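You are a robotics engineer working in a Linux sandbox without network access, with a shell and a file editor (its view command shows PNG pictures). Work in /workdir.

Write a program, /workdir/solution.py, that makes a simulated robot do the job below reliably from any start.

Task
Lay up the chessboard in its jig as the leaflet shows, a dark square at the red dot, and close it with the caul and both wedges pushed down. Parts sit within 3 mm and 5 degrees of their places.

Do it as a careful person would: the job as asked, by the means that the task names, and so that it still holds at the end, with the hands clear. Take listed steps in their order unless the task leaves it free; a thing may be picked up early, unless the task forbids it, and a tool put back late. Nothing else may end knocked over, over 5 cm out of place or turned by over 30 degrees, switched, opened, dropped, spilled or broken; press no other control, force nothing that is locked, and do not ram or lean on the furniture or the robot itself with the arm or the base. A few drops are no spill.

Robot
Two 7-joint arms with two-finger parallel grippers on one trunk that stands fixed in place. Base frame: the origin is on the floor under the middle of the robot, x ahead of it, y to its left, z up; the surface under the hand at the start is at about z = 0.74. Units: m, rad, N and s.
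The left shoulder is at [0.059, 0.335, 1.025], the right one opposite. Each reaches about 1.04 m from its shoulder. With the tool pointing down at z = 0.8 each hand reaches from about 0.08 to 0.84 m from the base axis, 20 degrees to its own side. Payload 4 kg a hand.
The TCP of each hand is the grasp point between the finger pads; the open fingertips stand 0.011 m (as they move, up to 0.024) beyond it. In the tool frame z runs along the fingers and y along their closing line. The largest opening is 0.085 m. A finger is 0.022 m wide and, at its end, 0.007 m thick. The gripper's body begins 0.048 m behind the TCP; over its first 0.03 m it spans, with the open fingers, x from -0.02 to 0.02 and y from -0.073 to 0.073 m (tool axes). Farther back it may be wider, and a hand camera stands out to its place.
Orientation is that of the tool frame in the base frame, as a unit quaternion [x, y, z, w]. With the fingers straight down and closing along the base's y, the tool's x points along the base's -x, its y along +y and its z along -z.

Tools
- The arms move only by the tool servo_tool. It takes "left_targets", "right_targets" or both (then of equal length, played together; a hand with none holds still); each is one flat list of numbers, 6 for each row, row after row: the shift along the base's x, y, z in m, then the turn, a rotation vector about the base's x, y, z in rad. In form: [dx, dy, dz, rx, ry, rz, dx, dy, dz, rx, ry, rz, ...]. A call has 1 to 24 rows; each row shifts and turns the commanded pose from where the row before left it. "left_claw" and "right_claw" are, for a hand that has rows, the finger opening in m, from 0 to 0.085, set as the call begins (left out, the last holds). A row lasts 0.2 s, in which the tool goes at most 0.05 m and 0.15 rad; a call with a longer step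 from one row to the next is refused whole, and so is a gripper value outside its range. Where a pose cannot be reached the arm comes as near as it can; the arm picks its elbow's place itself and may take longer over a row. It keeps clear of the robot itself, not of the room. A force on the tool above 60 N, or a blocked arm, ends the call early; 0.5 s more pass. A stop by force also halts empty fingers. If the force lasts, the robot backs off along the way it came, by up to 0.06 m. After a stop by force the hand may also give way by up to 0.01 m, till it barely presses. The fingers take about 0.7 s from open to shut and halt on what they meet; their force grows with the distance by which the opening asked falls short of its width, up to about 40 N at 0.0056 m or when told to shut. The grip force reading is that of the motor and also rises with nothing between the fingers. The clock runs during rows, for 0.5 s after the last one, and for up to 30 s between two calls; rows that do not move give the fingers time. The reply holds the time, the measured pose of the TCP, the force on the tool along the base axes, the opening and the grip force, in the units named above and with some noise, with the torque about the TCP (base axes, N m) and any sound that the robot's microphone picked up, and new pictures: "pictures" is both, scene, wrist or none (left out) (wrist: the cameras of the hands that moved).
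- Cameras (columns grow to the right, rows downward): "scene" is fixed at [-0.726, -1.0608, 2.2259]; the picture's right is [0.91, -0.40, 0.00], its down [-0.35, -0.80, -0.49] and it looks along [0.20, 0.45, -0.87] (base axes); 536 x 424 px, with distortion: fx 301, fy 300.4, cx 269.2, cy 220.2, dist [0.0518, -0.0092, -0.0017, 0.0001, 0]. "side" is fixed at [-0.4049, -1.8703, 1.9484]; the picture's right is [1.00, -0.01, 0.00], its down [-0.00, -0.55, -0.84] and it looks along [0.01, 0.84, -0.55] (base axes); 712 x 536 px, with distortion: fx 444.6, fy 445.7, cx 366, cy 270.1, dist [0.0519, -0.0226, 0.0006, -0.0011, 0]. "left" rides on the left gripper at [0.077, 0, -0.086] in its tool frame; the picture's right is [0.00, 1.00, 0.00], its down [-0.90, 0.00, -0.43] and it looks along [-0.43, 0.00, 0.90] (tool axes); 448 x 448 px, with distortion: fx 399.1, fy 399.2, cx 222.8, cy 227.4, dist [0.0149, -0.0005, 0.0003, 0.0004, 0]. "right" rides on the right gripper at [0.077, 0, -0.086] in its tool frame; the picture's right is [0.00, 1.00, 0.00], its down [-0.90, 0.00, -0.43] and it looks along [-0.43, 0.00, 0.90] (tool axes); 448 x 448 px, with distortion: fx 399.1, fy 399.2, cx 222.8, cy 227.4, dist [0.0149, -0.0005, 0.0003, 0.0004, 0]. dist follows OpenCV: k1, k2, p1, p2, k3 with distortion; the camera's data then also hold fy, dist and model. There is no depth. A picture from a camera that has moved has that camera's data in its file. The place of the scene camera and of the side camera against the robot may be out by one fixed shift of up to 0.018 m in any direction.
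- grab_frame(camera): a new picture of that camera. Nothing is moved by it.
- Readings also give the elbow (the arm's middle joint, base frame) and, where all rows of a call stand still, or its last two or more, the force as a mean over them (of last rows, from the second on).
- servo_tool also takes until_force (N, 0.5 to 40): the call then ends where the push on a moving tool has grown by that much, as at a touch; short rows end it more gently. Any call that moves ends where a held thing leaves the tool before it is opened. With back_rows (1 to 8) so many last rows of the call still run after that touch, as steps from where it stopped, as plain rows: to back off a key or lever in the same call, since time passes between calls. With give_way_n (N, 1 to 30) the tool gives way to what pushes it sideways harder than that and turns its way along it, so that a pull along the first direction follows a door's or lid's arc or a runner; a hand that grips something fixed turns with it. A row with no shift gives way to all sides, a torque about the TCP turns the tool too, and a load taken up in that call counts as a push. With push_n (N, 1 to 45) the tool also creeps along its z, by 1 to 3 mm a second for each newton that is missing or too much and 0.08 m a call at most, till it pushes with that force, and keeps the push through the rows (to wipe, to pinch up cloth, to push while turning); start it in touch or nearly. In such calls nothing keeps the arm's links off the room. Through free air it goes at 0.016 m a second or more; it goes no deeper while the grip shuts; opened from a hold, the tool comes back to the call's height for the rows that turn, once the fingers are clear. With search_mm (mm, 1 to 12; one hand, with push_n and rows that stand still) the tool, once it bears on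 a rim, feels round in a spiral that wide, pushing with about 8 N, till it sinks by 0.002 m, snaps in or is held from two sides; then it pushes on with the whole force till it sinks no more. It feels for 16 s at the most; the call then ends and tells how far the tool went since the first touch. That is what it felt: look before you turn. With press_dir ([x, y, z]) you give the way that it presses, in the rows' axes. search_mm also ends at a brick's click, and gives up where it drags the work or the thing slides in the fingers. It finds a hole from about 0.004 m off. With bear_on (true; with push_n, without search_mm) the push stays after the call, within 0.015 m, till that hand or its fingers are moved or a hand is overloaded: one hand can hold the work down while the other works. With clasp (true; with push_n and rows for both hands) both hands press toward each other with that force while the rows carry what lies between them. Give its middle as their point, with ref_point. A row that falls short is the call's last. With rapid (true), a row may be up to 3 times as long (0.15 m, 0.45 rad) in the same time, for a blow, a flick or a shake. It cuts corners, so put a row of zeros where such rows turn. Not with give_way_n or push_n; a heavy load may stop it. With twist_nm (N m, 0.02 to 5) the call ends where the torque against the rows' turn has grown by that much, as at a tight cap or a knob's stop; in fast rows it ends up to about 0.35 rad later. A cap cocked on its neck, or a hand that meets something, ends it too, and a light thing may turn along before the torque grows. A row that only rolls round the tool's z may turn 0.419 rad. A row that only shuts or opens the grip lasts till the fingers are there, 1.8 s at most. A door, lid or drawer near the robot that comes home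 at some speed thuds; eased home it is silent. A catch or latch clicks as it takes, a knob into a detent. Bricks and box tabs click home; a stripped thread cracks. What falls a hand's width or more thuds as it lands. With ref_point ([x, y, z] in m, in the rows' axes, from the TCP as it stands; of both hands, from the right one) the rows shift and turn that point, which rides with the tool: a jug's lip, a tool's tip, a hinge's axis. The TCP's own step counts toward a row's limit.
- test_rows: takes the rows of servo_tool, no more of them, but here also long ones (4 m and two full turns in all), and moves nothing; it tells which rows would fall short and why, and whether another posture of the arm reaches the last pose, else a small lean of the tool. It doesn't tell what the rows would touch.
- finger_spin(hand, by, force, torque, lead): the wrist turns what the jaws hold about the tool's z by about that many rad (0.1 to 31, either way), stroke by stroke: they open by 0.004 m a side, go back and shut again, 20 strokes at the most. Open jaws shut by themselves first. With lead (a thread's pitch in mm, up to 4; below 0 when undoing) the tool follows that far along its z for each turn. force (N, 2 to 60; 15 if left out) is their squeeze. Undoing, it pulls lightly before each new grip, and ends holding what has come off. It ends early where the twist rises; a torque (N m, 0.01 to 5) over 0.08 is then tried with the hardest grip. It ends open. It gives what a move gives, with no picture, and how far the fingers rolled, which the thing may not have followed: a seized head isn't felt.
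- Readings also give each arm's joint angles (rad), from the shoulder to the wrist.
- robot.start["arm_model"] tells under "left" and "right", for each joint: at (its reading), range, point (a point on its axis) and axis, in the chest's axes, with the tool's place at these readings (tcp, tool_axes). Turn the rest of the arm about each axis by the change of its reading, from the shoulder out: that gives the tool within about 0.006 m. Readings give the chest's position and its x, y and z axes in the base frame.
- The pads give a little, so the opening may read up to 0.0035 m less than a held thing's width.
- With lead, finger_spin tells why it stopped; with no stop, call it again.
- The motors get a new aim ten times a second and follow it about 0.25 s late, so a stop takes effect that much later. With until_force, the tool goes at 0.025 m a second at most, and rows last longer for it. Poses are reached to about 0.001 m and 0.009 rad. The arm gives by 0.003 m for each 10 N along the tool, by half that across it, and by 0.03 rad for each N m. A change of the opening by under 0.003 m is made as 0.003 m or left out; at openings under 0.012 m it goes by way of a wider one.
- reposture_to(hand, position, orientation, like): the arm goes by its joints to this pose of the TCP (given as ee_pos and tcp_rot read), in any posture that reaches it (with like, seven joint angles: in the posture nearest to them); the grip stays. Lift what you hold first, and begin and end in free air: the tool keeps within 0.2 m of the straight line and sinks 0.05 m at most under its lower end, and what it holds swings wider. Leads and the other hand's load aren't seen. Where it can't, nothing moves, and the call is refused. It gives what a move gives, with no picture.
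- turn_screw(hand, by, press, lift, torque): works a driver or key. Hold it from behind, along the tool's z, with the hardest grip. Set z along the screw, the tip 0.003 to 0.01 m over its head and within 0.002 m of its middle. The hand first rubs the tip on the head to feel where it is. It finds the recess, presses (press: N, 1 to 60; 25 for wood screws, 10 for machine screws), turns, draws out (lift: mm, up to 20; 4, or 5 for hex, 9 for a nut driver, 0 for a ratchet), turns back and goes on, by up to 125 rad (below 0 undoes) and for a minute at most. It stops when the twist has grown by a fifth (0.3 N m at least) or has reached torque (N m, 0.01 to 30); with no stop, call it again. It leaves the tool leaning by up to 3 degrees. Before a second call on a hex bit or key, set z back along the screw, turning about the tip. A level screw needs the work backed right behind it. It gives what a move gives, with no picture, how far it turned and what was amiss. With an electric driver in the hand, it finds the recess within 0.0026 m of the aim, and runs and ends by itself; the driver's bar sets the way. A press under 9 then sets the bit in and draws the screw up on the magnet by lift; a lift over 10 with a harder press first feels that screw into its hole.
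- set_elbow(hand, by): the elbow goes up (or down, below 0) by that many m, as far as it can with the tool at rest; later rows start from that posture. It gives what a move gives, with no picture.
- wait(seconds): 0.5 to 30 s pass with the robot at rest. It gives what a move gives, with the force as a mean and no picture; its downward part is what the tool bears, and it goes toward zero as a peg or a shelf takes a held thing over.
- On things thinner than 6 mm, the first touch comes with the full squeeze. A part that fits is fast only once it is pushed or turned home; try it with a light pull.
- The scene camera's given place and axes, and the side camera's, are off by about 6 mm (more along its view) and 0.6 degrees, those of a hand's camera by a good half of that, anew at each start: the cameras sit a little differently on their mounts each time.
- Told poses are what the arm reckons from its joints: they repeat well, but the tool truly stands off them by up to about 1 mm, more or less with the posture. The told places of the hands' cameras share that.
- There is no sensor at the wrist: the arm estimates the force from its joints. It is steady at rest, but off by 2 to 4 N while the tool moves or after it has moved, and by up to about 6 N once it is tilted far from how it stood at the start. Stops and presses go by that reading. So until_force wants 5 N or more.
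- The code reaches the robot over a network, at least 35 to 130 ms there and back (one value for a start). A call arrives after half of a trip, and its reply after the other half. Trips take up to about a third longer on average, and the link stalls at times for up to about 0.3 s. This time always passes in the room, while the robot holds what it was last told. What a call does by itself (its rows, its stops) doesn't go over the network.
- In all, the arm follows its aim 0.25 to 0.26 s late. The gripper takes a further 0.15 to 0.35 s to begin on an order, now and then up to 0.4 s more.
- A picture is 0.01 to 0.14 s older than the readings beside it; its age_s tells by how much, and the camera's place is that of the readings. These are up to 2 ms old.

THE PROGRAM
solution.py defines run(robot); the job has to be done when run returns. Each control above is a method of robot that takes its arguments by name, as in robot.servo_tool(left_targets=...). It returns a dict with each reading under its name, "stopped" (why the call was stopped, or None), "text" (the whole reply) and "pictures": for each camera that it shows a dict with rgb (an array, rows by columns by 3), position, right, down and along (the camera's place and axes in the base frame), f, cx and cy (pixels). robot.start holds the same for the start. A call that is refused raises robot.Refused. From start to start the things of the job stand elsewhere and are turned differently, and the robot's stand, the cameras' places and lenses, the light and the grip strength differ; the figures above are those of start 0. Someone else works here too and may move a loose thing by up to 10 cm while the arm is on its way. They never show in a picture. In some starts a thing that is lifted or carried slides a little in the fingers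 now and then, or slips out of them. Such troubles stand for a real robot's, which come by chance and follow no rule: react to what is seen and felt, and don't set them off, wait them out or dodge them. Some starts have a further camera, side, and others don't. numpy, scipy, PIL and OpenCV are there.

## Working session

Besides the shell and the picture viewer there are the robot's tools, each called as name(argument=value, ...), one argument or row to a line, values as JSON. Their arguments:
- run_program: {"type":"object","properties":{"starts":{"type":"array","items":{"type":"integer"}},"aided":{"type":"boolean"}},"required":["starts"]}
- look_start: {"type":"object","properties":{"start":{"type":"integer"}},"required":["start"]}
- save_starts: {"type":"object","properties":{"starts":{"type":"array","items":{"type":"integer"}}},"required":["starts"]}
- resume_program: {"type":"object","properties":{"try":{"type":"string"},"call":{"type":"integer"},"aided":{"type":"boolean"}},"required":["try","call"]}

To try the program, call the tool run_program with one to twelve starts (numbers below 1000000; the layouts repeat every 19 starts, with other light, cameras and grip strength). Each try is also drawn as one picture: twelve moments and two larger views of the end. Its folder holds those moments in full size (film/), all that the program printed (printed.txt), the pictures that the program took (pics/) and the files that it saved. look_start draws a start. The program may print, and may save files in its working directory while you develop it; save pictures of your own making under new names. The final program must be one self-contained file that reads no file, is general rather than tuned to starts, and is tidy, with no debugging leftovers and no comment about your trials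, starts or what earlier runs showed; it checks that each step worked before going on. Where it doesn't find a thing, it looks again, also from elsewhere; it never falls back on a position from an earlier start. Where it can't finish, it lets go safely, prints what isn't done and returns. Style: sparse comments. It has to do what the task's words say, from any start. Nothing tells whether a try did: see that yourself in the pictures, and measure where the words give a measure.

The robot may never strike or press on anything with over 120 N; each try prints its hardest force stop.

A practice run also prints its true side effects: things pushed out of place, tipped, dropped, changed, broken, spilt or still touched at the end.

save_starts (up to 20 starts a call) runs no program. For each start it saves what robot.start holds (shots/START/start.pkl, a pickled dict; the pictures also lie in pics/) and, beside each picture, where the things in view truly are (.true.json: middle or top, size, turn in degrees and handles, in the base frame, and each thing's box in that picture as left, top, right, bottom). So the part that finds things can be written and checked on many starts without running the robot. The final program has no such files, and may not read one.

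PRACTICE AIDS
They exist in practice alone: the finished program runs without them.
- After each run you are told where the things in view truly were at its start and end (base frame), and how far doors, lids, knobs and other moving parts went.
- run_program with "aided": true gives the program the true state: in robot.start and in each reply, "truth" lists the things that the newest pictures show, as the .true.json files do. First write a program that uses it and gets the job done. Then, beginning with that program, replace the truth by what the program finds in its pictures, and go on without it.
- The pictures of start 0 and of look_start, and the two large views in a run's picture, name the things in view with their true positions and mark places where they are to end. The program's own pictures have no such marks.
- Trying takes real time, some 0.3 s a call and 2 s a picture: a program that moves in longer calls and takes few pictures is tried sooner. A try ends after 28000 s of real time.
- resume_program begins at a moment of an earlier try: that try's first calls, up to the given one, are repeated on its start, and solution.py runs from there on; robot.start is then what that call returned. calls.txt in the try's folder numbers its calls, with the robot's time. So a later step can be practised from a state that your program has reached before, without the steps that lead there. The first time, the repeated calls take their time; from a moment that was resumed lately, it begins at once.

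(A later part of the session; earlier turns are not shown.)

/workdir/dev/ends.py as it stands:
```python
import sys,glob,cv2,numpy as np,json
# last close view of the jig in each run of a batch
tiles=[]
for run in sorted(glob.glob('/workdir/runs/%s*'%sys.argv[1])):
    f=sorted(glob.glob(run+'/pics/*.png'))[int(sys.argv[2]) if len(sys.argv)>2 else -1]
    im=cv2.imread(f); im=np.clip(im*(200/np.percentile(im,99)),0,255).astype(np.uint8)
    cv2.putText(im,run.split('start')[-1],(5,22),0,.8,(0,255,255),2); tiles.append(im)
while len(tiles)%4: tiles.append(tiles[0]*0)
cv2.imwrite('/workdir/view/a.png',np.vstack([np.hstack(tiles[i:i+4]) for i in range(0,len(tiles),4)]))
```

run_program(
  starts=[554591,120292,360127,955023,302906,824162,841559,623234,217516,15045,100254,884634],
)

```text
start 554591: the program ran to its end; ended at 735 s after 335 calls; force stops 0; side effects: none; picture: runs/039_start554591/film.png
truly, at the start (base frame, m): checkered strip middle [0.503, 0.142, 0.749], turned -80.0 degrees; checkered strip middle [0.535, 0.218, 0.749], turned -85.0 degrees; checkered strip middle [0.606, 0.27, 0.749], turned 90.0 degrees; checkered strip middle [0.594, 0.348, 0.749], turned 77.0 degrees; checkered strip middle [0.539, -0.201, 0.749], turned 87.0 degrees; checkered strip middle [0.69, -0.255, 0.749], turned 95.0 degrees; checkered strip middle [0.601, -0.316, 0.749], turned -95.0 degrees; checkered strip middle [0.682, -0.387, 0.749], turned -102.0 degrees; red caul middle [0.648, 0.428, 0.755], turned -89.0 degrees; cherry wedge middle [0.461, -0.381, 0.761], turned 56.0 degrees; cherry wedge middle [0.581, -0.467, 0.761], turned -117.0 degrees
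truly, at the end (base frame, m): checkered strip middle [0.605, -0.092, 0.761], turned 90.0 degrees; checkered strip middle [0.605, 0.004, 0.761], turned 90.0 degrees; checkered strip middle [0.605, -0.02, 0.761], turned -90.0 degrees; checkered strip middle [0.604, 0.028, 0.761], turned -90.0 degrees; checkered strip middle [0.605, -0.068, 0.761], turned -90.0 degrees; checkered strip middle [0.605, 0.076, 0.761], turned -90.0 degrees; checkered strip middle [0.606, 0.052, 0.761], turned 90.0 degrees; checkered strip middle [0.605, -0.044, 0.761], turned 90.0 degrees; red caul middle [0.604, -0.112, 0.767], turned -90.0 degrees; cherry wedge middle [0.657, -0.131, 0.773], turned -90.0 degrees; cherry wedge middle [0.554, -0.131, 0.773], turned -90.0 degrees; pointed oak bar middle [0.545, 0.549, 0.749], turned 1.0 degrees; pointed oak bar middle [0.545, 0.596, 0.749], turned 5.0 degrees; pointed oak bar middle [0.545, 0.643, 0.749], turned -2.0 degrees; pointed oak bar middle [0.66, 0.549, 0.749], turned 3.0 degrees; pointed oak bar middle [0.66, 0.596, 0.749], turned -5.0 degrees

start 120292: the program ran to its end; ended at 751 s after 340 calls; force stops 0; side effects: none; picture: runs/039_start120292/film.png
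truly, at the start (base frame, m): checkered strip middle [0.644, 0.151, 0.749], turned -96.0 degrees; checkered strip middle [0.632, 0.211, 0.749], turned -84.0 degrees; checkered strip middle [0.623, 0.269, 0.749], turned 85.0 degrees; checkered strip middle [0.538, 0.347, 0.749], turned -93.0 degrees; checkered strip middle [0.572, -0.222, 0.749], turned 94.0 degrees; checkered strip middle [0.445, 0.015, 0.749], turned 179.0 degrees; checkered strip middle [0.608, -0.321, 0.749], turned -101.0 degrees; checkered strip middle [0.63, -0.435, 0.749], turned -78.0 degrees; red caul middle [0.572, 0.423, 0.755], turned -111.0 degrees; cherry wedge middle [0.487, -0.428, 0.761], turned -101.0 degrees; cherry wedge middle [0.753, -0.542, 0.761], turned -24.0 degrees
truly, at the end (base frame, m): checkered strip middle [0.604, 0.052, 0.761], turned 90.0 degrees; checkered strip middle [0.605, 0.004, 0.761], turned 90.0 degrees; checkered strip middle [0.605, 0.028, 0.761], turned -90.0 degrees; checkered strip middle [0.605, -0.092, 0.761], turned 90.0 degrees; checkered strip middle [0.605, -0.044, 0.761], turned 90.0 degrees; checkered strip middle [0.605, 0.076, 0.761], turned -90.0 degrees; checkered strip middle [0.605, -0.068, 0.761], turned -90.0 degrees; checkered strip middle [0.605, -0.02, 0.761], turned -90.0 degrees; red caul middle [0.605, -0.112, 0.767], turned -90.0 degrees; cherry wedge middle [0.657, -0.131, 0.773], turned -90.0 degrees; cherry wedge middle [0.554, -0.131, 0.773], turned -90.0 degrees; pointed oak bar middle [0.545, 0.549, 0.749], turned 1.0 degrees; pointed oak bar middle [0.545, 0.596, 0.749], turned 5.0 degrees; pointed oak bar middle [0.545, 0.643, 0.749], turned -2.0 degrees; pointed oak bar middle [0.66, 0.549, 0.749], turned 3.0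 degrees; pointed oak bar middle [0.66, 0.596, 0.749], turned -5.0 degrees
Setback with 2 of 11 parts laid: the strip has moved.

start 360127: the program ran to its end; ended at 975 s after 408 calls; force stops 0; side effects: none; picture: runs/039_start360127/film.png
truly, at the start (base frame, m): checkered strip middle [0.572, 0.094, 0.749], turned 78.0 degrees; checkered strip middle [0.786, 0.148, 0.749], turned -84.0 degrees; checkered strip middle [0.588, 0.257, 0.749], turned 69.0 degrees; checkered strip middle [0.718, 0.405, 0.749], turned 96.0 degrees; checkered strip middle [0.651, -0.29, 0.749], turned 92.0 degrees; checkered strip middle [0.435, -0.179, 0.749], turned -173.0 degrees; checkered strip middle [0.619, -0.376, 0.749], turned -95.0 degrees; checkered strip middle [0.54, -0.447, 0.749], turned -95.0 degrees; red caul middle [0.426, 0.217, 0.755], turned 168.0 degrees; cherry wedge middle [0.521, -0.534, 0.761], turned -60.0 degrees; cherry wedge middle [0.844, -0.467, 0.761], turned -69.0 degrees; leaflet middle [0.875, -0.152, 0.873], turned -93.0 degrees
truly, at the end (base frame, m): checkered strip middle [0.605, -0.118, 0.761], turned -90.0 degrees; checkered strip middle [0.605, -0.142, 0.761], turned 90.0 degrees; checkered strip middle [0.605, 0.002, 0.761], turned 90.0 degrees; checkered strip middle [0.604, -0.07, 0.761], turned -90.0 degrees; checkered strip middle [0.605, -0.046, 0.761], turned 90.0 degrees; checkered strip middle [0.604, -0.094, 0.761], turned 90.0 degrees; checkered strip middle [0.605, -0.022, 0.761], turned -90.0 degrees; checkered strip middle [0.605, 0.026, 0.761], turned -90.0 degrees; red caul middle [0.604, -0.162, 0.767], turned 90.0 degrees; cherry wedge middle [0.657, -0.181, 0.773], turned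 -90.0 degrees; cherry wedge middle [0.553, -0.182, 0.773], turned -90.0 degrees; pointed oak bar middle [0.545, 0.499, 0.749], turned 1.0 degrees; pointed oak bar middle [0.545, 0.546, 0.749], turned 5.0 degrees; pointed oak bar middle [0.545, 0.593, 0.749], turned -2.0 degrees; pointed oak bar middle [0.66, 0.499, 0.749], turned 3.0 degrees; pointed oak bar middle [0.545, 0.64, 0.749], turned 5.0 degrees
Setback with 0 of 11 parts laid: stopped in row 4 (right hand): the held thing left the tool; the commanded pose is now the measured one.
Setback with 4 of 11 parts laid: stopped in row 6 (left hand): the held thing left the tool; the commanded pose is now the measured one.
Setback with 9 of 11 parts laid: stopped in row 10 (right hand): the held thing left the tool; the commanded pose is now the measured one.

start 955023: the program ran to its end; ended at 860 s after 364 calls; force stops 0; side effects: none; picture: runs/039_start955023/film.png
truly, at the start (base frame, m): checkered strip middle [0.668, 0.105, 0.749], turned 91.0 degrees; checkered strip middle [0.63, 0.153, 0.749], turned -93.0 degrees; checkered strip middle [0.685, 0.236, 0.749], turned 92.0 degrees; checkered strip middle [0.75, 0.415, 0.749], turned -94.0 degrees; checkered strip middle [0.512, -0.291, 0.749], turned 82.0 degrees; checkered strip middle [0.76, -0.378, 0.749], turned -94.0 degrees; checkered strip middle [0.571, -0.595, 0.749], turned -81.0 degrees; checkered strip middle [0.66, -0.492, 0.749], turned -79.0 degrees; red caul middle [0.377, 0.244, 0.755], turned -95.0 degrees; cherry wedge middle [0.512, -0.393, 0.761], turned -75.0 degrees; cherry wedge middle [0.678, -0.315, 0.761], turned 97.0 degrees; pointed oak bar middle [0.545, 0.499, 0.749], turned 1.0 degrees
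truly, at the end (base frame, m): checkered strip middle [0.605, -0.094, 0.761], turned 90.0 degrees; checkered strip middle [0.605, -0.046, 0.761], turned 90.0 degrees; checkered strip middle [0.604, -0.07, 0.761], turned -90.0 degrees; checkered strip middle [0.604, -0.022, 0.761], turned -90.0 degrees; checkered strip middle [0.605, 0.002, 0.761], turned 90.0 degrees; checkered strip middle [0.605, -0.118, 0.761], turned -90.0 degrees; checkered strip middle [0.606, 0.026, 0.761], turned -90.0 degrees; checkered strip middle [0.605, -0.142, 0.761], turned -90.0 degrees; red caul middle [0.604, -0.162, 0.767], turned 90.0 degrees; cherry wedge middle [0.656, -0.182, 0.773], turned -90.0 degrees; cherry wedge middle [0.553, -0.181, 0.773], turned -90.0 degrees; pointed oak bar middle [0.545, 0.499, 0.749], turned 1.0 degrees; pointed oak bar middle [0.545, 0.546, 0.749], turned 5.0 degrees; pointed oak bar middle [0.545, 0.593, 0.749], turned -2.0 degrees; pointed oak bar middle [0.66, 0.499, 0.749], turned 3.0 degrees; pointed oak bar middle [0.545, 0.64, 0.749], turned 5.0 degrees
Setback with 4 of 11 parts laid: stopped in row 6 (right hand): the held thing left the tool; the commanded pose is now the measured one.
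Setback with 6 of 11 parts laid: stopped in row 16 (right hand): the held thing left the tool; the commanded pose is now the measured one.

start 302906: the program ran to its end; ended at 764 s after 330 calls; force stops 0; side effects: none; picture: runs/039_start302906/film.png
truly, at the start (base frame, m): checkered strip middle [0.566, 0.156, 0.749], turned 80.0 degrees; checkered strip middle [0.602, 0.213, 0.749], turned -90.0 degrees; checkered strip middle [0.677, 0.258, 0.749], turned 92.0 degrees; checkered strip middle [0.598, 0.339, 0.749], turned -96.0 degrees; checkered strip middle [0.643, -0.205, 0.749], turned -74.0 degrees; checkered strip middle [0.709, -0.275, 0.749], turned -91.0 degrees; checkered strip middle [0.474, -0.325, 0.749], turned -116.0 degrees; checkered strip middle [0.676, -0.524, 0.749], turned -83.0 degrees; red caul middle [0.697, 0.454, 0.755], turned 53.0 degrees; cherry wedge middle [0.463, -0.414, 0.761], turned -94.0 degrees; cherry wedge middle [0.668, -0.376, 0.761], turned -147.0 degrees; pointed oak bar middle [0.545, 0.549, 0.749], turned 1.0 degrees; pointed oak bar middle [0.66, 0.549, 0.749], turned 3.0 degrees; pointed oak bar middle [0.545, 0.596, 0.749], turned 5.0 degrees
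truly, at the end (base frame, m): checkered strip middle [0.605, 0.076, 0.761], turned -90.0 degrees; checkered strip middle [0.605, -0.092, 0.761], turned 90.0 degrees; checkered strip middle [0.604, -0.068, 0.761], turned -90.0 degrees; checkered strip middle [0.605, 0.052, 0.761], turned 90.0 degrees; checkered strip middle [0.605, -0.044, 0.761], turned 90.0 degrees; checkered strip middle [0.605, 0.004, 0.761], turned 90.0 degrees; checkered strip middle [0.605, -0.02, 0.761], turned -90.0 degrees; checkered strip middle [0.605, 0.028, 0.761], turned -90.0 degrees; red caul middle [0.604, -0.112, 0.767], turned 90.0 degrees; cherry wedge middle [0.657, -0.131, 0.773], turned -90.0 degrees; cherry wedge middle [0.553, -0.131, 0.773], turned -90.0 degrees; pointed oak bar middle [0.545, 0.549, 0.749], turned 1.0 degrees; pointed oak bar middle [0.545, 0.596, 0.749], turned 5.0 degrees; pointed oak bar middle [0.545, 0.643, 0.749], turned -2.0 degrees; pointed oak bar middle [0.66, 0.549, 0.749], turned 3.0 degrees; pointed oak bar middle [0.66, 0.596, 0.749], turned -5.0 degrees

start 824162: the program ran to its end; ended at 820 s after 367 calls; force stops 0; side effects: none; picture: runs/039_start824162/film.png
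truly, at the start (base frame, m): checkered strip middle [0.495, 0.24, 0.749], turned -73.0 degrees; checkered strip middle [0.776, 0.255, 0.749], turned -89.0 degrees; checkered strip middle [0.5, 0.436, 0.749], turned -84.0 degrees; checkered strip middle [0.582, 0.315, 0.749], turned -93.0 degrees; checkered strip middle [0.336, -0.359, 0.749], turned 27.0 degrees; checkered strip middle [0.455, -0.152, 0.749], turned 61.0 degrees; checkered strip middle [0.598, -0.25, 0.749], turned -98.0 degrees; checkered strip middle [0.571, -0.324, 0.749], turned 77.0 degrees; red caul middle [0.667, 0.506, 0.755], turned -101.0 degrees; cherry wedge middle [0.568, -0.412, 0.761], turned 95.0 degrees; cherry wedge middle [0.756, -0.342, 0.761], turned 59.0 degrees; pointed oak bar middle [0.545, 0.599, 0.749], turned 1.0 degrees; pointed oak bar middle [0.66, 0.599, 0.749], turned 3.0 degrees; pointed oak bar middle [0.545, 0.646, 0.749], turned 5.0 degrees; pointed oak bar middle [0.66, 0.646, 0.749], turned -5.0 degrees; leaflet middle [0.868, -0.028, 0.873], turned -100.0 degrees
truly, at the end (base frame, m): checkered strip middle [0.605, 0.054, 0.761], turned 90.0 degrees; checkered strip middle [0.604, -0.042, 0.761], turned 90.0 degrees; checkered strip middle [0.604, 0.102, 0.761], turned 90.0 degrees; checkered strip middle [0.605, 0.078, 0.761], turned -90.0 degrees; checkered strip middle [0.605, -0.018, 0.761], turned -90.0 degrees; checkered strip middle [0.606, 0.006, 0.761], turned 90.0 degrees; checkered strip middle [0.606, 0.03, 0.761], turned -90.0 degrees; checkered strip middle [0.605, 0.126, 0.761], turned -90.0 degrees; red caul middle [0.605, -0.062, 0.767], turned 90.0 degrees; cherry wedge middle [0.657, -0.081, 0.773], turned -90.0 degrees; cherry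 wedge middle [0.554, -0.081, 0.773], turned -90.0 degrees; pointed oak bar middle [0.545, 0.599, 0.749], turned 1.0 degrees; pointed oak bar middle [0.545, 0.646, 0.749], turned 5.0 degrees; pointed oak bar middle [0.66, 0.599, 0.749], turned 3.0 degrees; pointed oak bar middle [0.545, 0.693, 0.749], turned -2.0 degrees; pointed oak bar middle [0.66, 0.646, 0.749], turned -5.0 degrees
Setback with 9 of 11 parts laid: stopped in row 4 (right hand): the held thing left the tool; the commanded pose is now the measured one.

start 841559: the program ran to its end; ended at 956 s after 408 calls; force stops 0; side effects: none; picture: runs/039_start841559/film.png
truly, at the start (base frame, m): checkered strip middle [0.685, 0.109, 0.749], turned 83.0 degrees; checkered strip middle [0.596, 0.173, 0.749], turned -88.0 degrees; checkered strip middle [0.612, 0.262, 0.749], turned 74.0 degrees; checkered strip middle [0.389, 0.007, 0.749], turned -149.0 degrees; checkered strip middle [0.577, -0.253, 0.749], turned 86.0 degrees; checkered strip middle [0.592, -0.307, 0.749], turned -95.0 degrees; checkered strip middle [0.605, -0.366, 0.749], turned 86.0 degrees; checkered strip middle [0.663, -0.522, 0.749], turned -171.0 degrees; red caul middle [0.422, 0.346, 0.755], turned -178.0 degrees; cherry wedge middle [0.382, -0.507, 0.761], turned -94.0 degrees; cherry wedge middle [0.571, -0.567, 0.761], turned -23.0 degrees; leaflet middle [0.878, -0.171, 0.873], turned -84.0 degrees
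truly, at the end (base frame, m): checkered strip middle [0.605, -0.118, 0.761], turned -90.0 degrees; checkered strip middle [0.605, -0.046, 0.761], turned 90.0 degrees; checkered strip middle [0.605, -0.094, 0.761], turned 90.0 degrees; checkered strip middle [0.605, -0.022, 0.761], turned -90.0 degrees; checkered strip middle [0.606, -0.142, 0.761], turned 90.0 degrees; checkered strip middle [0.605, 0.002, 0.761], turned 90.0 degrees; checkered strip middle [0.605, 0.026, 0.761], turned -90.0 degrees; checkered strip middle [0.605, -0.07, 0.761], turned -90.0 degrees; red caul middle [0.604, -0.162, 0.767], turned -90.0 degrees; cherry wedge middle [0.656, -0.181, 0.773], turned -90.0 degrees; cherry wedge middle [0.553, -0.182, 0.773], turned -90.0 degrees; pointed oak bar middle [0.545, 0.499, 0.749], turned 1.0 degrees; pointed oak bar middle [0.545, 0.546, 0.749], turned 5.0 degrees; pointed oak bar middle [0.545, 0.593, 0.749], turned -2.0 degrees; pointed oak bar middle [0.66, 0.499, 0.749], turned 3.0 degrees; pointed oak bar middle [0.545, 0.64, 0.749], turned 5.0 degrees
Setback with 3 of 11 parts laid: the strip has moved.
Setback with 7 of 11 parts laid: stopped in row 10 (right hand): the held thing left the tool; the commanded pose is now the measured one.
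Setback with 7 of 11 parts laid: stopped in row 2 (right hand): the held thing left the tool; the commanded pose is now the measured one.
Setback with 9 of 11 parts laid: stopped in row 6 (right hand): the held thing left the tool; the commanded pose is now the measured one.

start 623234: the program ran to its end; ended at 774 s after 329 calls; force stops 0; side effects: none; picture: runs/039_start623234/film.png
truly, at the start (base frame, m): checkered strip middle [0.648, 0.243, 0.749], turned -103.0 degrees; checkered strip middle [0.662, 0.305, 0.749], turned 91.0 degrees; checkered strip middle [0.497, 0.2, 0.749], turned 11.0 degrees; checkered strip middle [0.606, 0.489, 0.749], turned 82.0 degrees; checkered strip middle [0.696, -0.256, 0.749], turned -91.0 degrees; checkered strip middle [0.481, -0.179, 0.749], turned -153.0 degrees; checkered strip middle [0.708, -0.421, 0.749], turned 5.0 degrees; checkered strip middle [0.495, -0.48, 0.749], turned -30.0 degrees; red caul middle [0.719, 0.398, 0.755], turned 106.0 degrees; cherry wedge middle [0.533, -0.315, 0.761], turned 135.0 degrees; cherry wedge middle [0.618, -0.351, 0.761], turned 61.0 degrees
truly, at the end (base frame, m): checkered strip middle [0.655, 0.102, 0.761], turned 90.0 degrees; checkered strip middle [0.656, 0.078, 0.761], turned -90.0 degrees; checkered strip middle [0.655, 0.126, 0.761], turned -90.0 degrees; checkered strip middle [0.655, 0.03, 0.761], turned -90.0 degrees; checkered strip middle [0.655, 0.054, 0.761], turned 90.0 degrees; checkered strip middle [0.655, -0.018, 0.761], turned -90.0 degrees; checkered strip middle [0.656, -0.042, 0.761], turned 90.0 degrees; checkered strip middle [0.656, 0.006, 0.761], turned 90.0 degrees; red caul middle [0.654, -0.062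, 0.767], turned -90.0 degrees; cherry wedge middle [0.706, -0.08, 0.773], turned -90.0 degrees; cherry wedge middle [0.603, -0.081, 0.773], turned -90.0 degrees; pointed oak bar middle [0.595, 0.599, 0.749], turned 1.0 degrees; pointed oak bar middle [0.595, 0.646, 0.749], turned 5.0 degrees; pointed oak bar middle [0.595, 0.693, 0.749], turned -2.0 degrees; pointed oak bar middle [0.71, 0.599, 0.749], turned 3.0 degrees
Setback with 4 of 11 parts laid: the strip has moved.

start 217516: the program ran to its end; ended at 890 s after 373 calls; force stops 0; side effects: none; picture: runs/039_start217516/film.png
truly, at the start (base frame, m): checkered strip middle [0.496, -0.085, 0.749], turned -164.0 degrees; checkered strip middle [0.649, 0.12, 0.749], turned -71.0 degrees; checkered strip middle [0.576, 0.196, 0.749], turned 93.0 degrees; checkered strip middle [0.754, 0.416, 0.749], turned 79.0 degrees; checkered strip middle [0.64, -0.276, 0.749], turned -91.0 degrees; checkered strip middle [0.64, -0.335, 0.749], turned 90.0 degrees; checkered strip middle [0.659, -0.383, 0.749], turned -91.0 degrees; checkered strip middle [0.802, -0.524, 0.749], turned -148.0 degrees; red caul middle [0.492, 0.296, 0.755], turned 96.0 degrees; cherry wedge middle [0.512, -0.392, 0.761], turned 115.0 degrees; cherry wedge middle [0.628, -0.477, 0.761], turned 139.0 degrees; pointed oak bar middle [0.595, 0.499, 0.749], turned 1.0 degrees
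truly, at the end (base frame, m): checkered strip middle [0.655, -0.07, 0.761], turned -90.0 degrees; checkered strip middle [0.655, 0.002, 0.761], turned 90.0 degrees; checkered strip middle [0.655, -0.118, 0.761], turned -90.0 degrees; checkered strip middle [0.655, -0.094, 0.761], turned 90.0 degrees; checkered strip middle [0.655, -0.046, 0.761], turned 90.0 degrees; checkered strip middle [0.655, 0.026, 0.761], turned -90.0 degrees; checkered strip middle [0.655, -0.022, 0.761], turned -90.0 degrees; checkered strip middle [0.655, -0.142, 0.761], turned 90.0 degrees; red caul middle [0.654, -0.162, 0.767], turned -90.0 degrees; cherry wedge middle [0.706, -0.181, 0.773], turned -90.0 degrees; cherry wedge middle [0.604, -0.181, 0.773], turned -90.0 degrees; pointed oak bar middle [0.595, 0.499, 0.749], turned 1.0 degrees; pointed oak bar middle [0.595, 0.546, 0.749], turned 5.0 degrees; pointed oak bar middle [0.595, 0.593, 0.749], turned -2.0 degrees; pointed oak bar middle [0.595, 0.64, 0.749], turned 5.0 degrees; pointed oak bar middle [0.71, 0.499, 0.749], turned 3.0 degrees
Setback with 7 of 11 parts laid: stopped in row 6 (right hand): the held thing left the tool; the commanded pose is now the measured one.

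start 15045: the program ran to its end; ended at 739 s after 326 calls; force stops 0; side effects: none; picture: runs/039_start15045/film.png
truly, at the start (base frame, m): checkered strip middle [0.493, 0.156, 0.749], turned -89.0 degrees; checkered strip middle [0.546, 0.208, 0.749], turned -91.0 degrees; checkered strip middle [0.664, 0.258, 0.749], turned 94.0 degrees; checkered strip middle [0.57, 0.329, 0.749], turned -88.0 degrees; checkered strip middle [0.545, -0.228, 0.749], turned 92.0 degrees; checkered strip middle [0.595, -0.275, 0.749], turned 90.0 degrees; checkered strip middle [0.646, -0.337, 0.749], turned -93.0 degrees; checkered strip middle [0.619, -0.406, 0.749], turned 84.0 degrees; red caul middle [0.613, 0.375, 0.755], turned 91.0 degrees; cherry wedge middle [0.482, -0.468, 0.761], turned -143.0 degrees; cherry wedge middle [0.749, -0.486, 0.761], turned -74.0 degrees; pointed oak bar middle [0.66, 0.549, 0.749], turned 3.0 degrees
truly, at the end (base frame, m): checkered strip middle [0.604, -0.044, 0.761], turned 90.0 degrees; checkered strip middle [0.605, -0.068, 0.761], turned -90.0 degrees; checkered strip middle [0.604, -0.092, 0.761], turned 90.0 degrees; checkered strip middle [0.605, -0.02, 0.761], turned -90.0 degrees; checkered strip middle [0.606, 0.052, 0.761], turned 90.0 degrees; checkered strip middle [0.605, 0.028, 0.761], turned -90.0 degrees; checkered strip middle [0.604, 0.004, 0.761], turned 90.0 degrees; checkered strip middle [0.605, 0.076, 0.761], turned -90.0 degrees; red caul middle [0.605, -0.112, 0.767], turned 90.0 degrees; cherry wedge middle [0.656, -0.13, 0.773], turned -90.0 degrees; cherry wedge middle [0.553, -0.131, 0.773], turned -89.0 degrees; pointed oak bar middle [0.545, 0.596, 0.749], turned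 5.0 degrees; pointed oak bar middle [0.545, 0.643, 0.749], turned -2.0 degrees; pointed oak bar middle [0.66, 0.549, 0.749], turned 3.0 degrees; pointed oak bar middle [0.545, 0.69, 0.749], turned 5.0 degrees; pointed oak bar middle [0.66, 0.69, 0.749], turned 2.0 degrees

start 100254: the program ran to its end; ended at 781 s after 331 calls; force stops 0; side effects: none; picture: runs/039_start100254/film.png
truly, at the start (base frame, m): checkered strip middle [0.559, 0.103, 0.749], turned -81.0 degrees; checkered strip middle [0.616, 0.166, 0.749], turned -93.0 degrees; checkered strip middle [0.59, 0.217, 0.749], turned 89.0 degrees; checkered strip middle [0.651, 0.322, 0.749], turned -109.0 degrees; checkered strip middle [0.609, -0.274, 0.749], turned 86.0 degrees; checkered strip middle [0.582, -0.33, 0.749], turned 95.0 degrees; checkered strip middle [0.582, -0.393, 0.749], turned -93.0 degrees; checkered strip middle [0.601, -0.438, 0.749], turned -90.0 degrees; red caul middle [0.478, 0.399, 0.755], turned 85.0 degrees; cherry wedge middle [0.563, -0.536, 0.761], turned 164.0 degrees; cherry wedge middle [0.673, -0.485, 0.761], turned -152.0 degrees
truly, at the end (base frame, m): checkered strip middle [0.604, -0.046, 0.761], turned 90.0 degrees; checkered strip middle [0.605, -0.07, 0.761], turned -90.0 degrees; checkered strip middle [0.605, -0.022, 0.761], turned -90.0 degrees; checkered strip middle [0.605, -0.094, 0.761], turned 90.0 degrees; checkered strip middle [0.605, 0.002, 0.761], turned 90.0 degrees; checkered strip middle [0.605, 0.026, 0.761], turned -90.0 degrees; checkered strip middle [0.605, -0.142, 0.761], turned 90.0 degrees; checkered strip middle [0.606, -0.118, 0.761], turned -90.0 degrees; red caul middle [0.604, -0.162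, 0.767], turned -90.0 degrees; cherry wedge middle [0.657, -0.181, 0.773], turned -90.0 degrees; cherry wedge middle [0.553, -0.181, 0.773], turned -90.0 degrees; pointed oak bar middle [0.545, 0.499, 0.749], turned 1.0 degrees; pointed oak bar middle [0.545, 0.546, 0.749], turned 5.0 degrees; pointed oak bar middle [0.545, 0.593, 0.749], turned -2.0 degrees; pointed oak bar middle [0.66, 0.499, 0.749], turned 3.0 degrees; pointed oak bar middle [0.545, 0.64, 0.749], turned 5.0 degrees

start 884634: the program ran to its end; ended at 778 s after 344 calls; force stops 0; side effects: none; picture: runs/039_start884634/film.png
truly, at the start (base frame, m): checkered strip middle [0.616, 0.168, 0.749], turned -95.0 degrees; checkered strip middle [0.574, 0.226, 0.749], turned 89.0 degrees; checkered strip middle [0.656, 0.27, 0.749], turned 90.0 degrees; checkered strip middle [0.729, 0.347, 0.749], turned 87.0 degrees; checkered strip middle [0.495, -0.034, 0.749], turned -7.0 degrees; checkered strip middle [0.605, -0.215, 0.749], turned 93.0 degrees; checkered strip middle [0.48, -0.307, 0.749], turned 74.0 degrees; checkered strip middle [0.603, -0.536, 0.749], turned 146.0 degrees; red caul middle [0.657, 0.452, 0.755], turned 69.0 degrees; cherry wedge middle [0.505, -0.415, 0.761], turned -77.0 degrees; cherry wedge middle [0.696, -0.312, 0.761], turned -177.0 degrees; pointed oak bar middle [0.595, 0.549, 0.749], turned 1.0 degrees
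truly, at the end (base frame, m): checkered strip middle [0.655, 0.052, 0.761], turned 90.0 degrees; checkered strip middle [0.654, -0.068, 0.761], turned -90.0 degrees; checkered strip middle [0.654, -0.092, 0.761], turned 90.0 degrees; checkered strip middle [0.654, -0.02, 0.761], turned -90.0 degrees; checkered strip middle [0.655, 0.076, 0.761], turned -90.0 degrees; checkered strip middle [0.655, 0.004, 0.761], turned -90.0 degrees; checkered strip middle [0.655, 0.028, 0.761], turned -90.0 degrees; checkered strip middle [0.655, -0.044, 0.761], turned 90.0 degrees; red caul middle [0.654, -0.112, 0.767], turned 90.0 degrees; cherry wedge middle [0.706, -0.131, 0.773], turned -90.0 degrees; cherry wedge middle [0.603, -0.131, 0.773], turned -90.0 degrees; pointed oak bar middle [0.595, 0.549, 0.749], turned 1.0 degrees; pointed oak bar middle [0.595, 0.596, 0.749], turned 5.0 degrees; pointed oak bar middle [0.595, 0.643, 0.749], turned -2.0 degrees; pointed oak bar middle [0.71, 0.549, 0.749], turned 3.0 degrees; pointed oak bar middle [0.595, 0.69, 0.749], turned 5.0 degrees
Setback with 3 of 11 parts laid: stopped in row 5 (right hand): the held thing left the tool; the commanded pose is now the measured one.
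```

```bash
cd /workdir; python dev/ends.py 039 -2; for r in 884634 955023; do ls runs/039_start$r/pics/*.png | sed -n 19,70p | xargs -n1 basename | sed 's/.png//; s/_right/r/; s/_left/l/' | tr '\n' ' '; echo; grep -n wait runs/039_start$r/calls.txt | tr '\n' ' '; echo; done
```

```text
027l 031l 032l 035l 040l 055l 063l 064l 066l 075l 088l 096l 100r 102r 104r 112r 126r 133r 134r 136r 143r 148r 149r 152r 155r 168r 175r 179l 181l 187l 200l 206l 210r 212r 220r 231r 238r 240l 242l 250l 261l 267l 268l 270l 274l 286l 293l 296l 298l 300l 306l 308l 
116:116 277.3 s wait 118:118 279.3 s wait 339:339 769.1 s wait 342:342 772.6 s wait 
027l 031l 034r 036r 038r 044r 058r 066r 067r 069r 074r 088r 095r 098l 100l 106l 117l 124l 125l 128l 136l 149l 156l 159r 161r 173r 176l 178l 186l 197l 204l 205l 207l 212l 223l 230l 233r 236r 242r 247r 248r 251r 257r 270r 276r 277r 278r 281r 283r 285r 289r 294r 
139:139 357.3 s wait 141:141 359.4 s wait 207:207 502.0 s wait 209:209 504.1 s wait 359:359 851.5 s wait 362:362 855.0 s wait 
```

View /workdir/view/a.png

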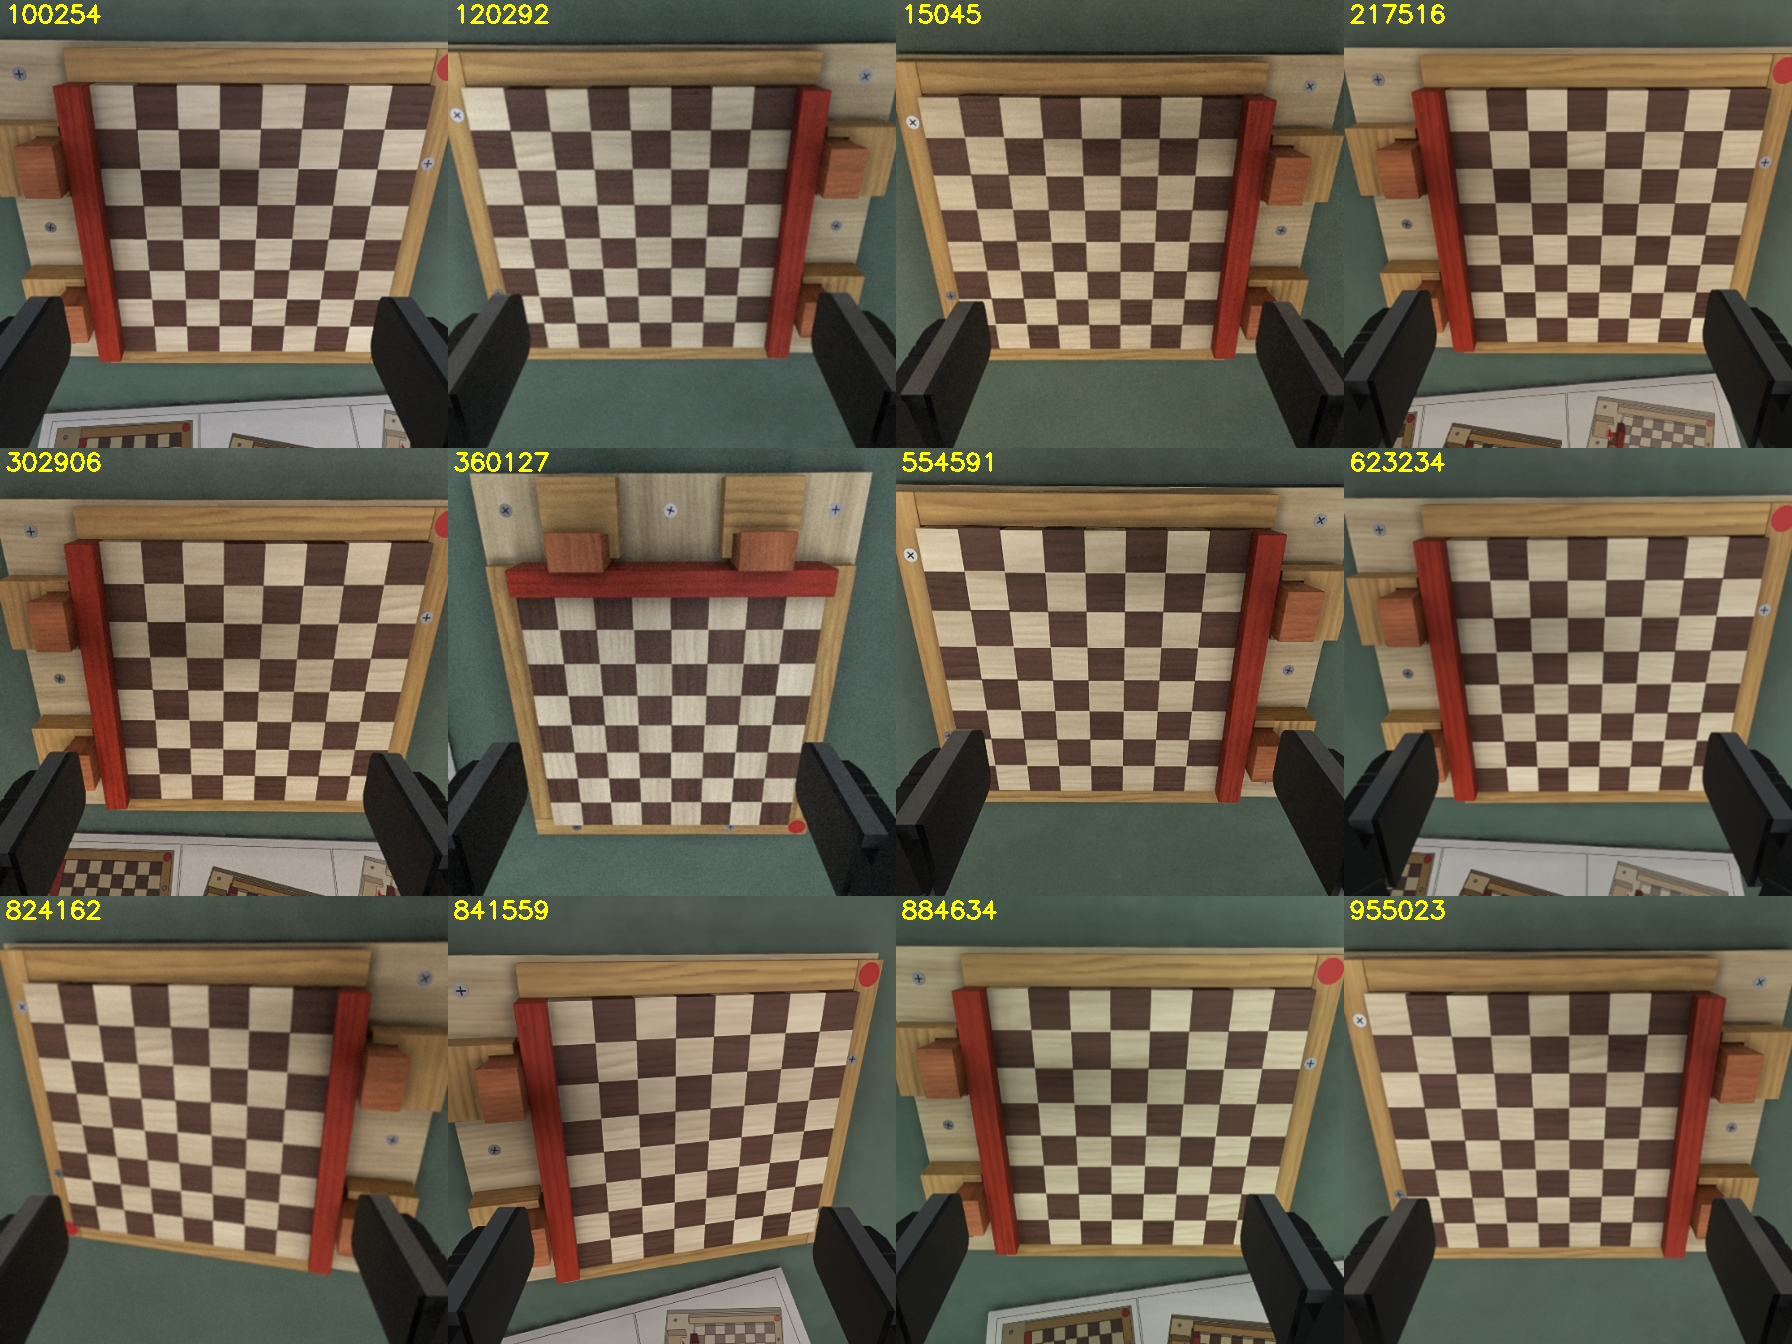

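```bash
cd /workdir; python - <<'EOF'
import cv2,numpy as np
t=[]
for n in (134,136,143,148,149,152):
    im=cv2.imread(f'/workdir/runs/039_start884634/pics/{n}_right.png'); im=np.clip(im*(220/np.percentile(im,99)),0,255).astype(np.uint8); im=cv2.resize(im,(600,600),interpolation=cv2.INTER_CUBIC); cv2.putText(im,str(n),(5,22),0,.8,(0,255,255),2); t.append(im)
cv2.imwrite('/workdir/view/a.png',np.vstack([np.hstack(t[:3]),np.hstack(t[3:])]))
EOF
```

```text
(no output)
```

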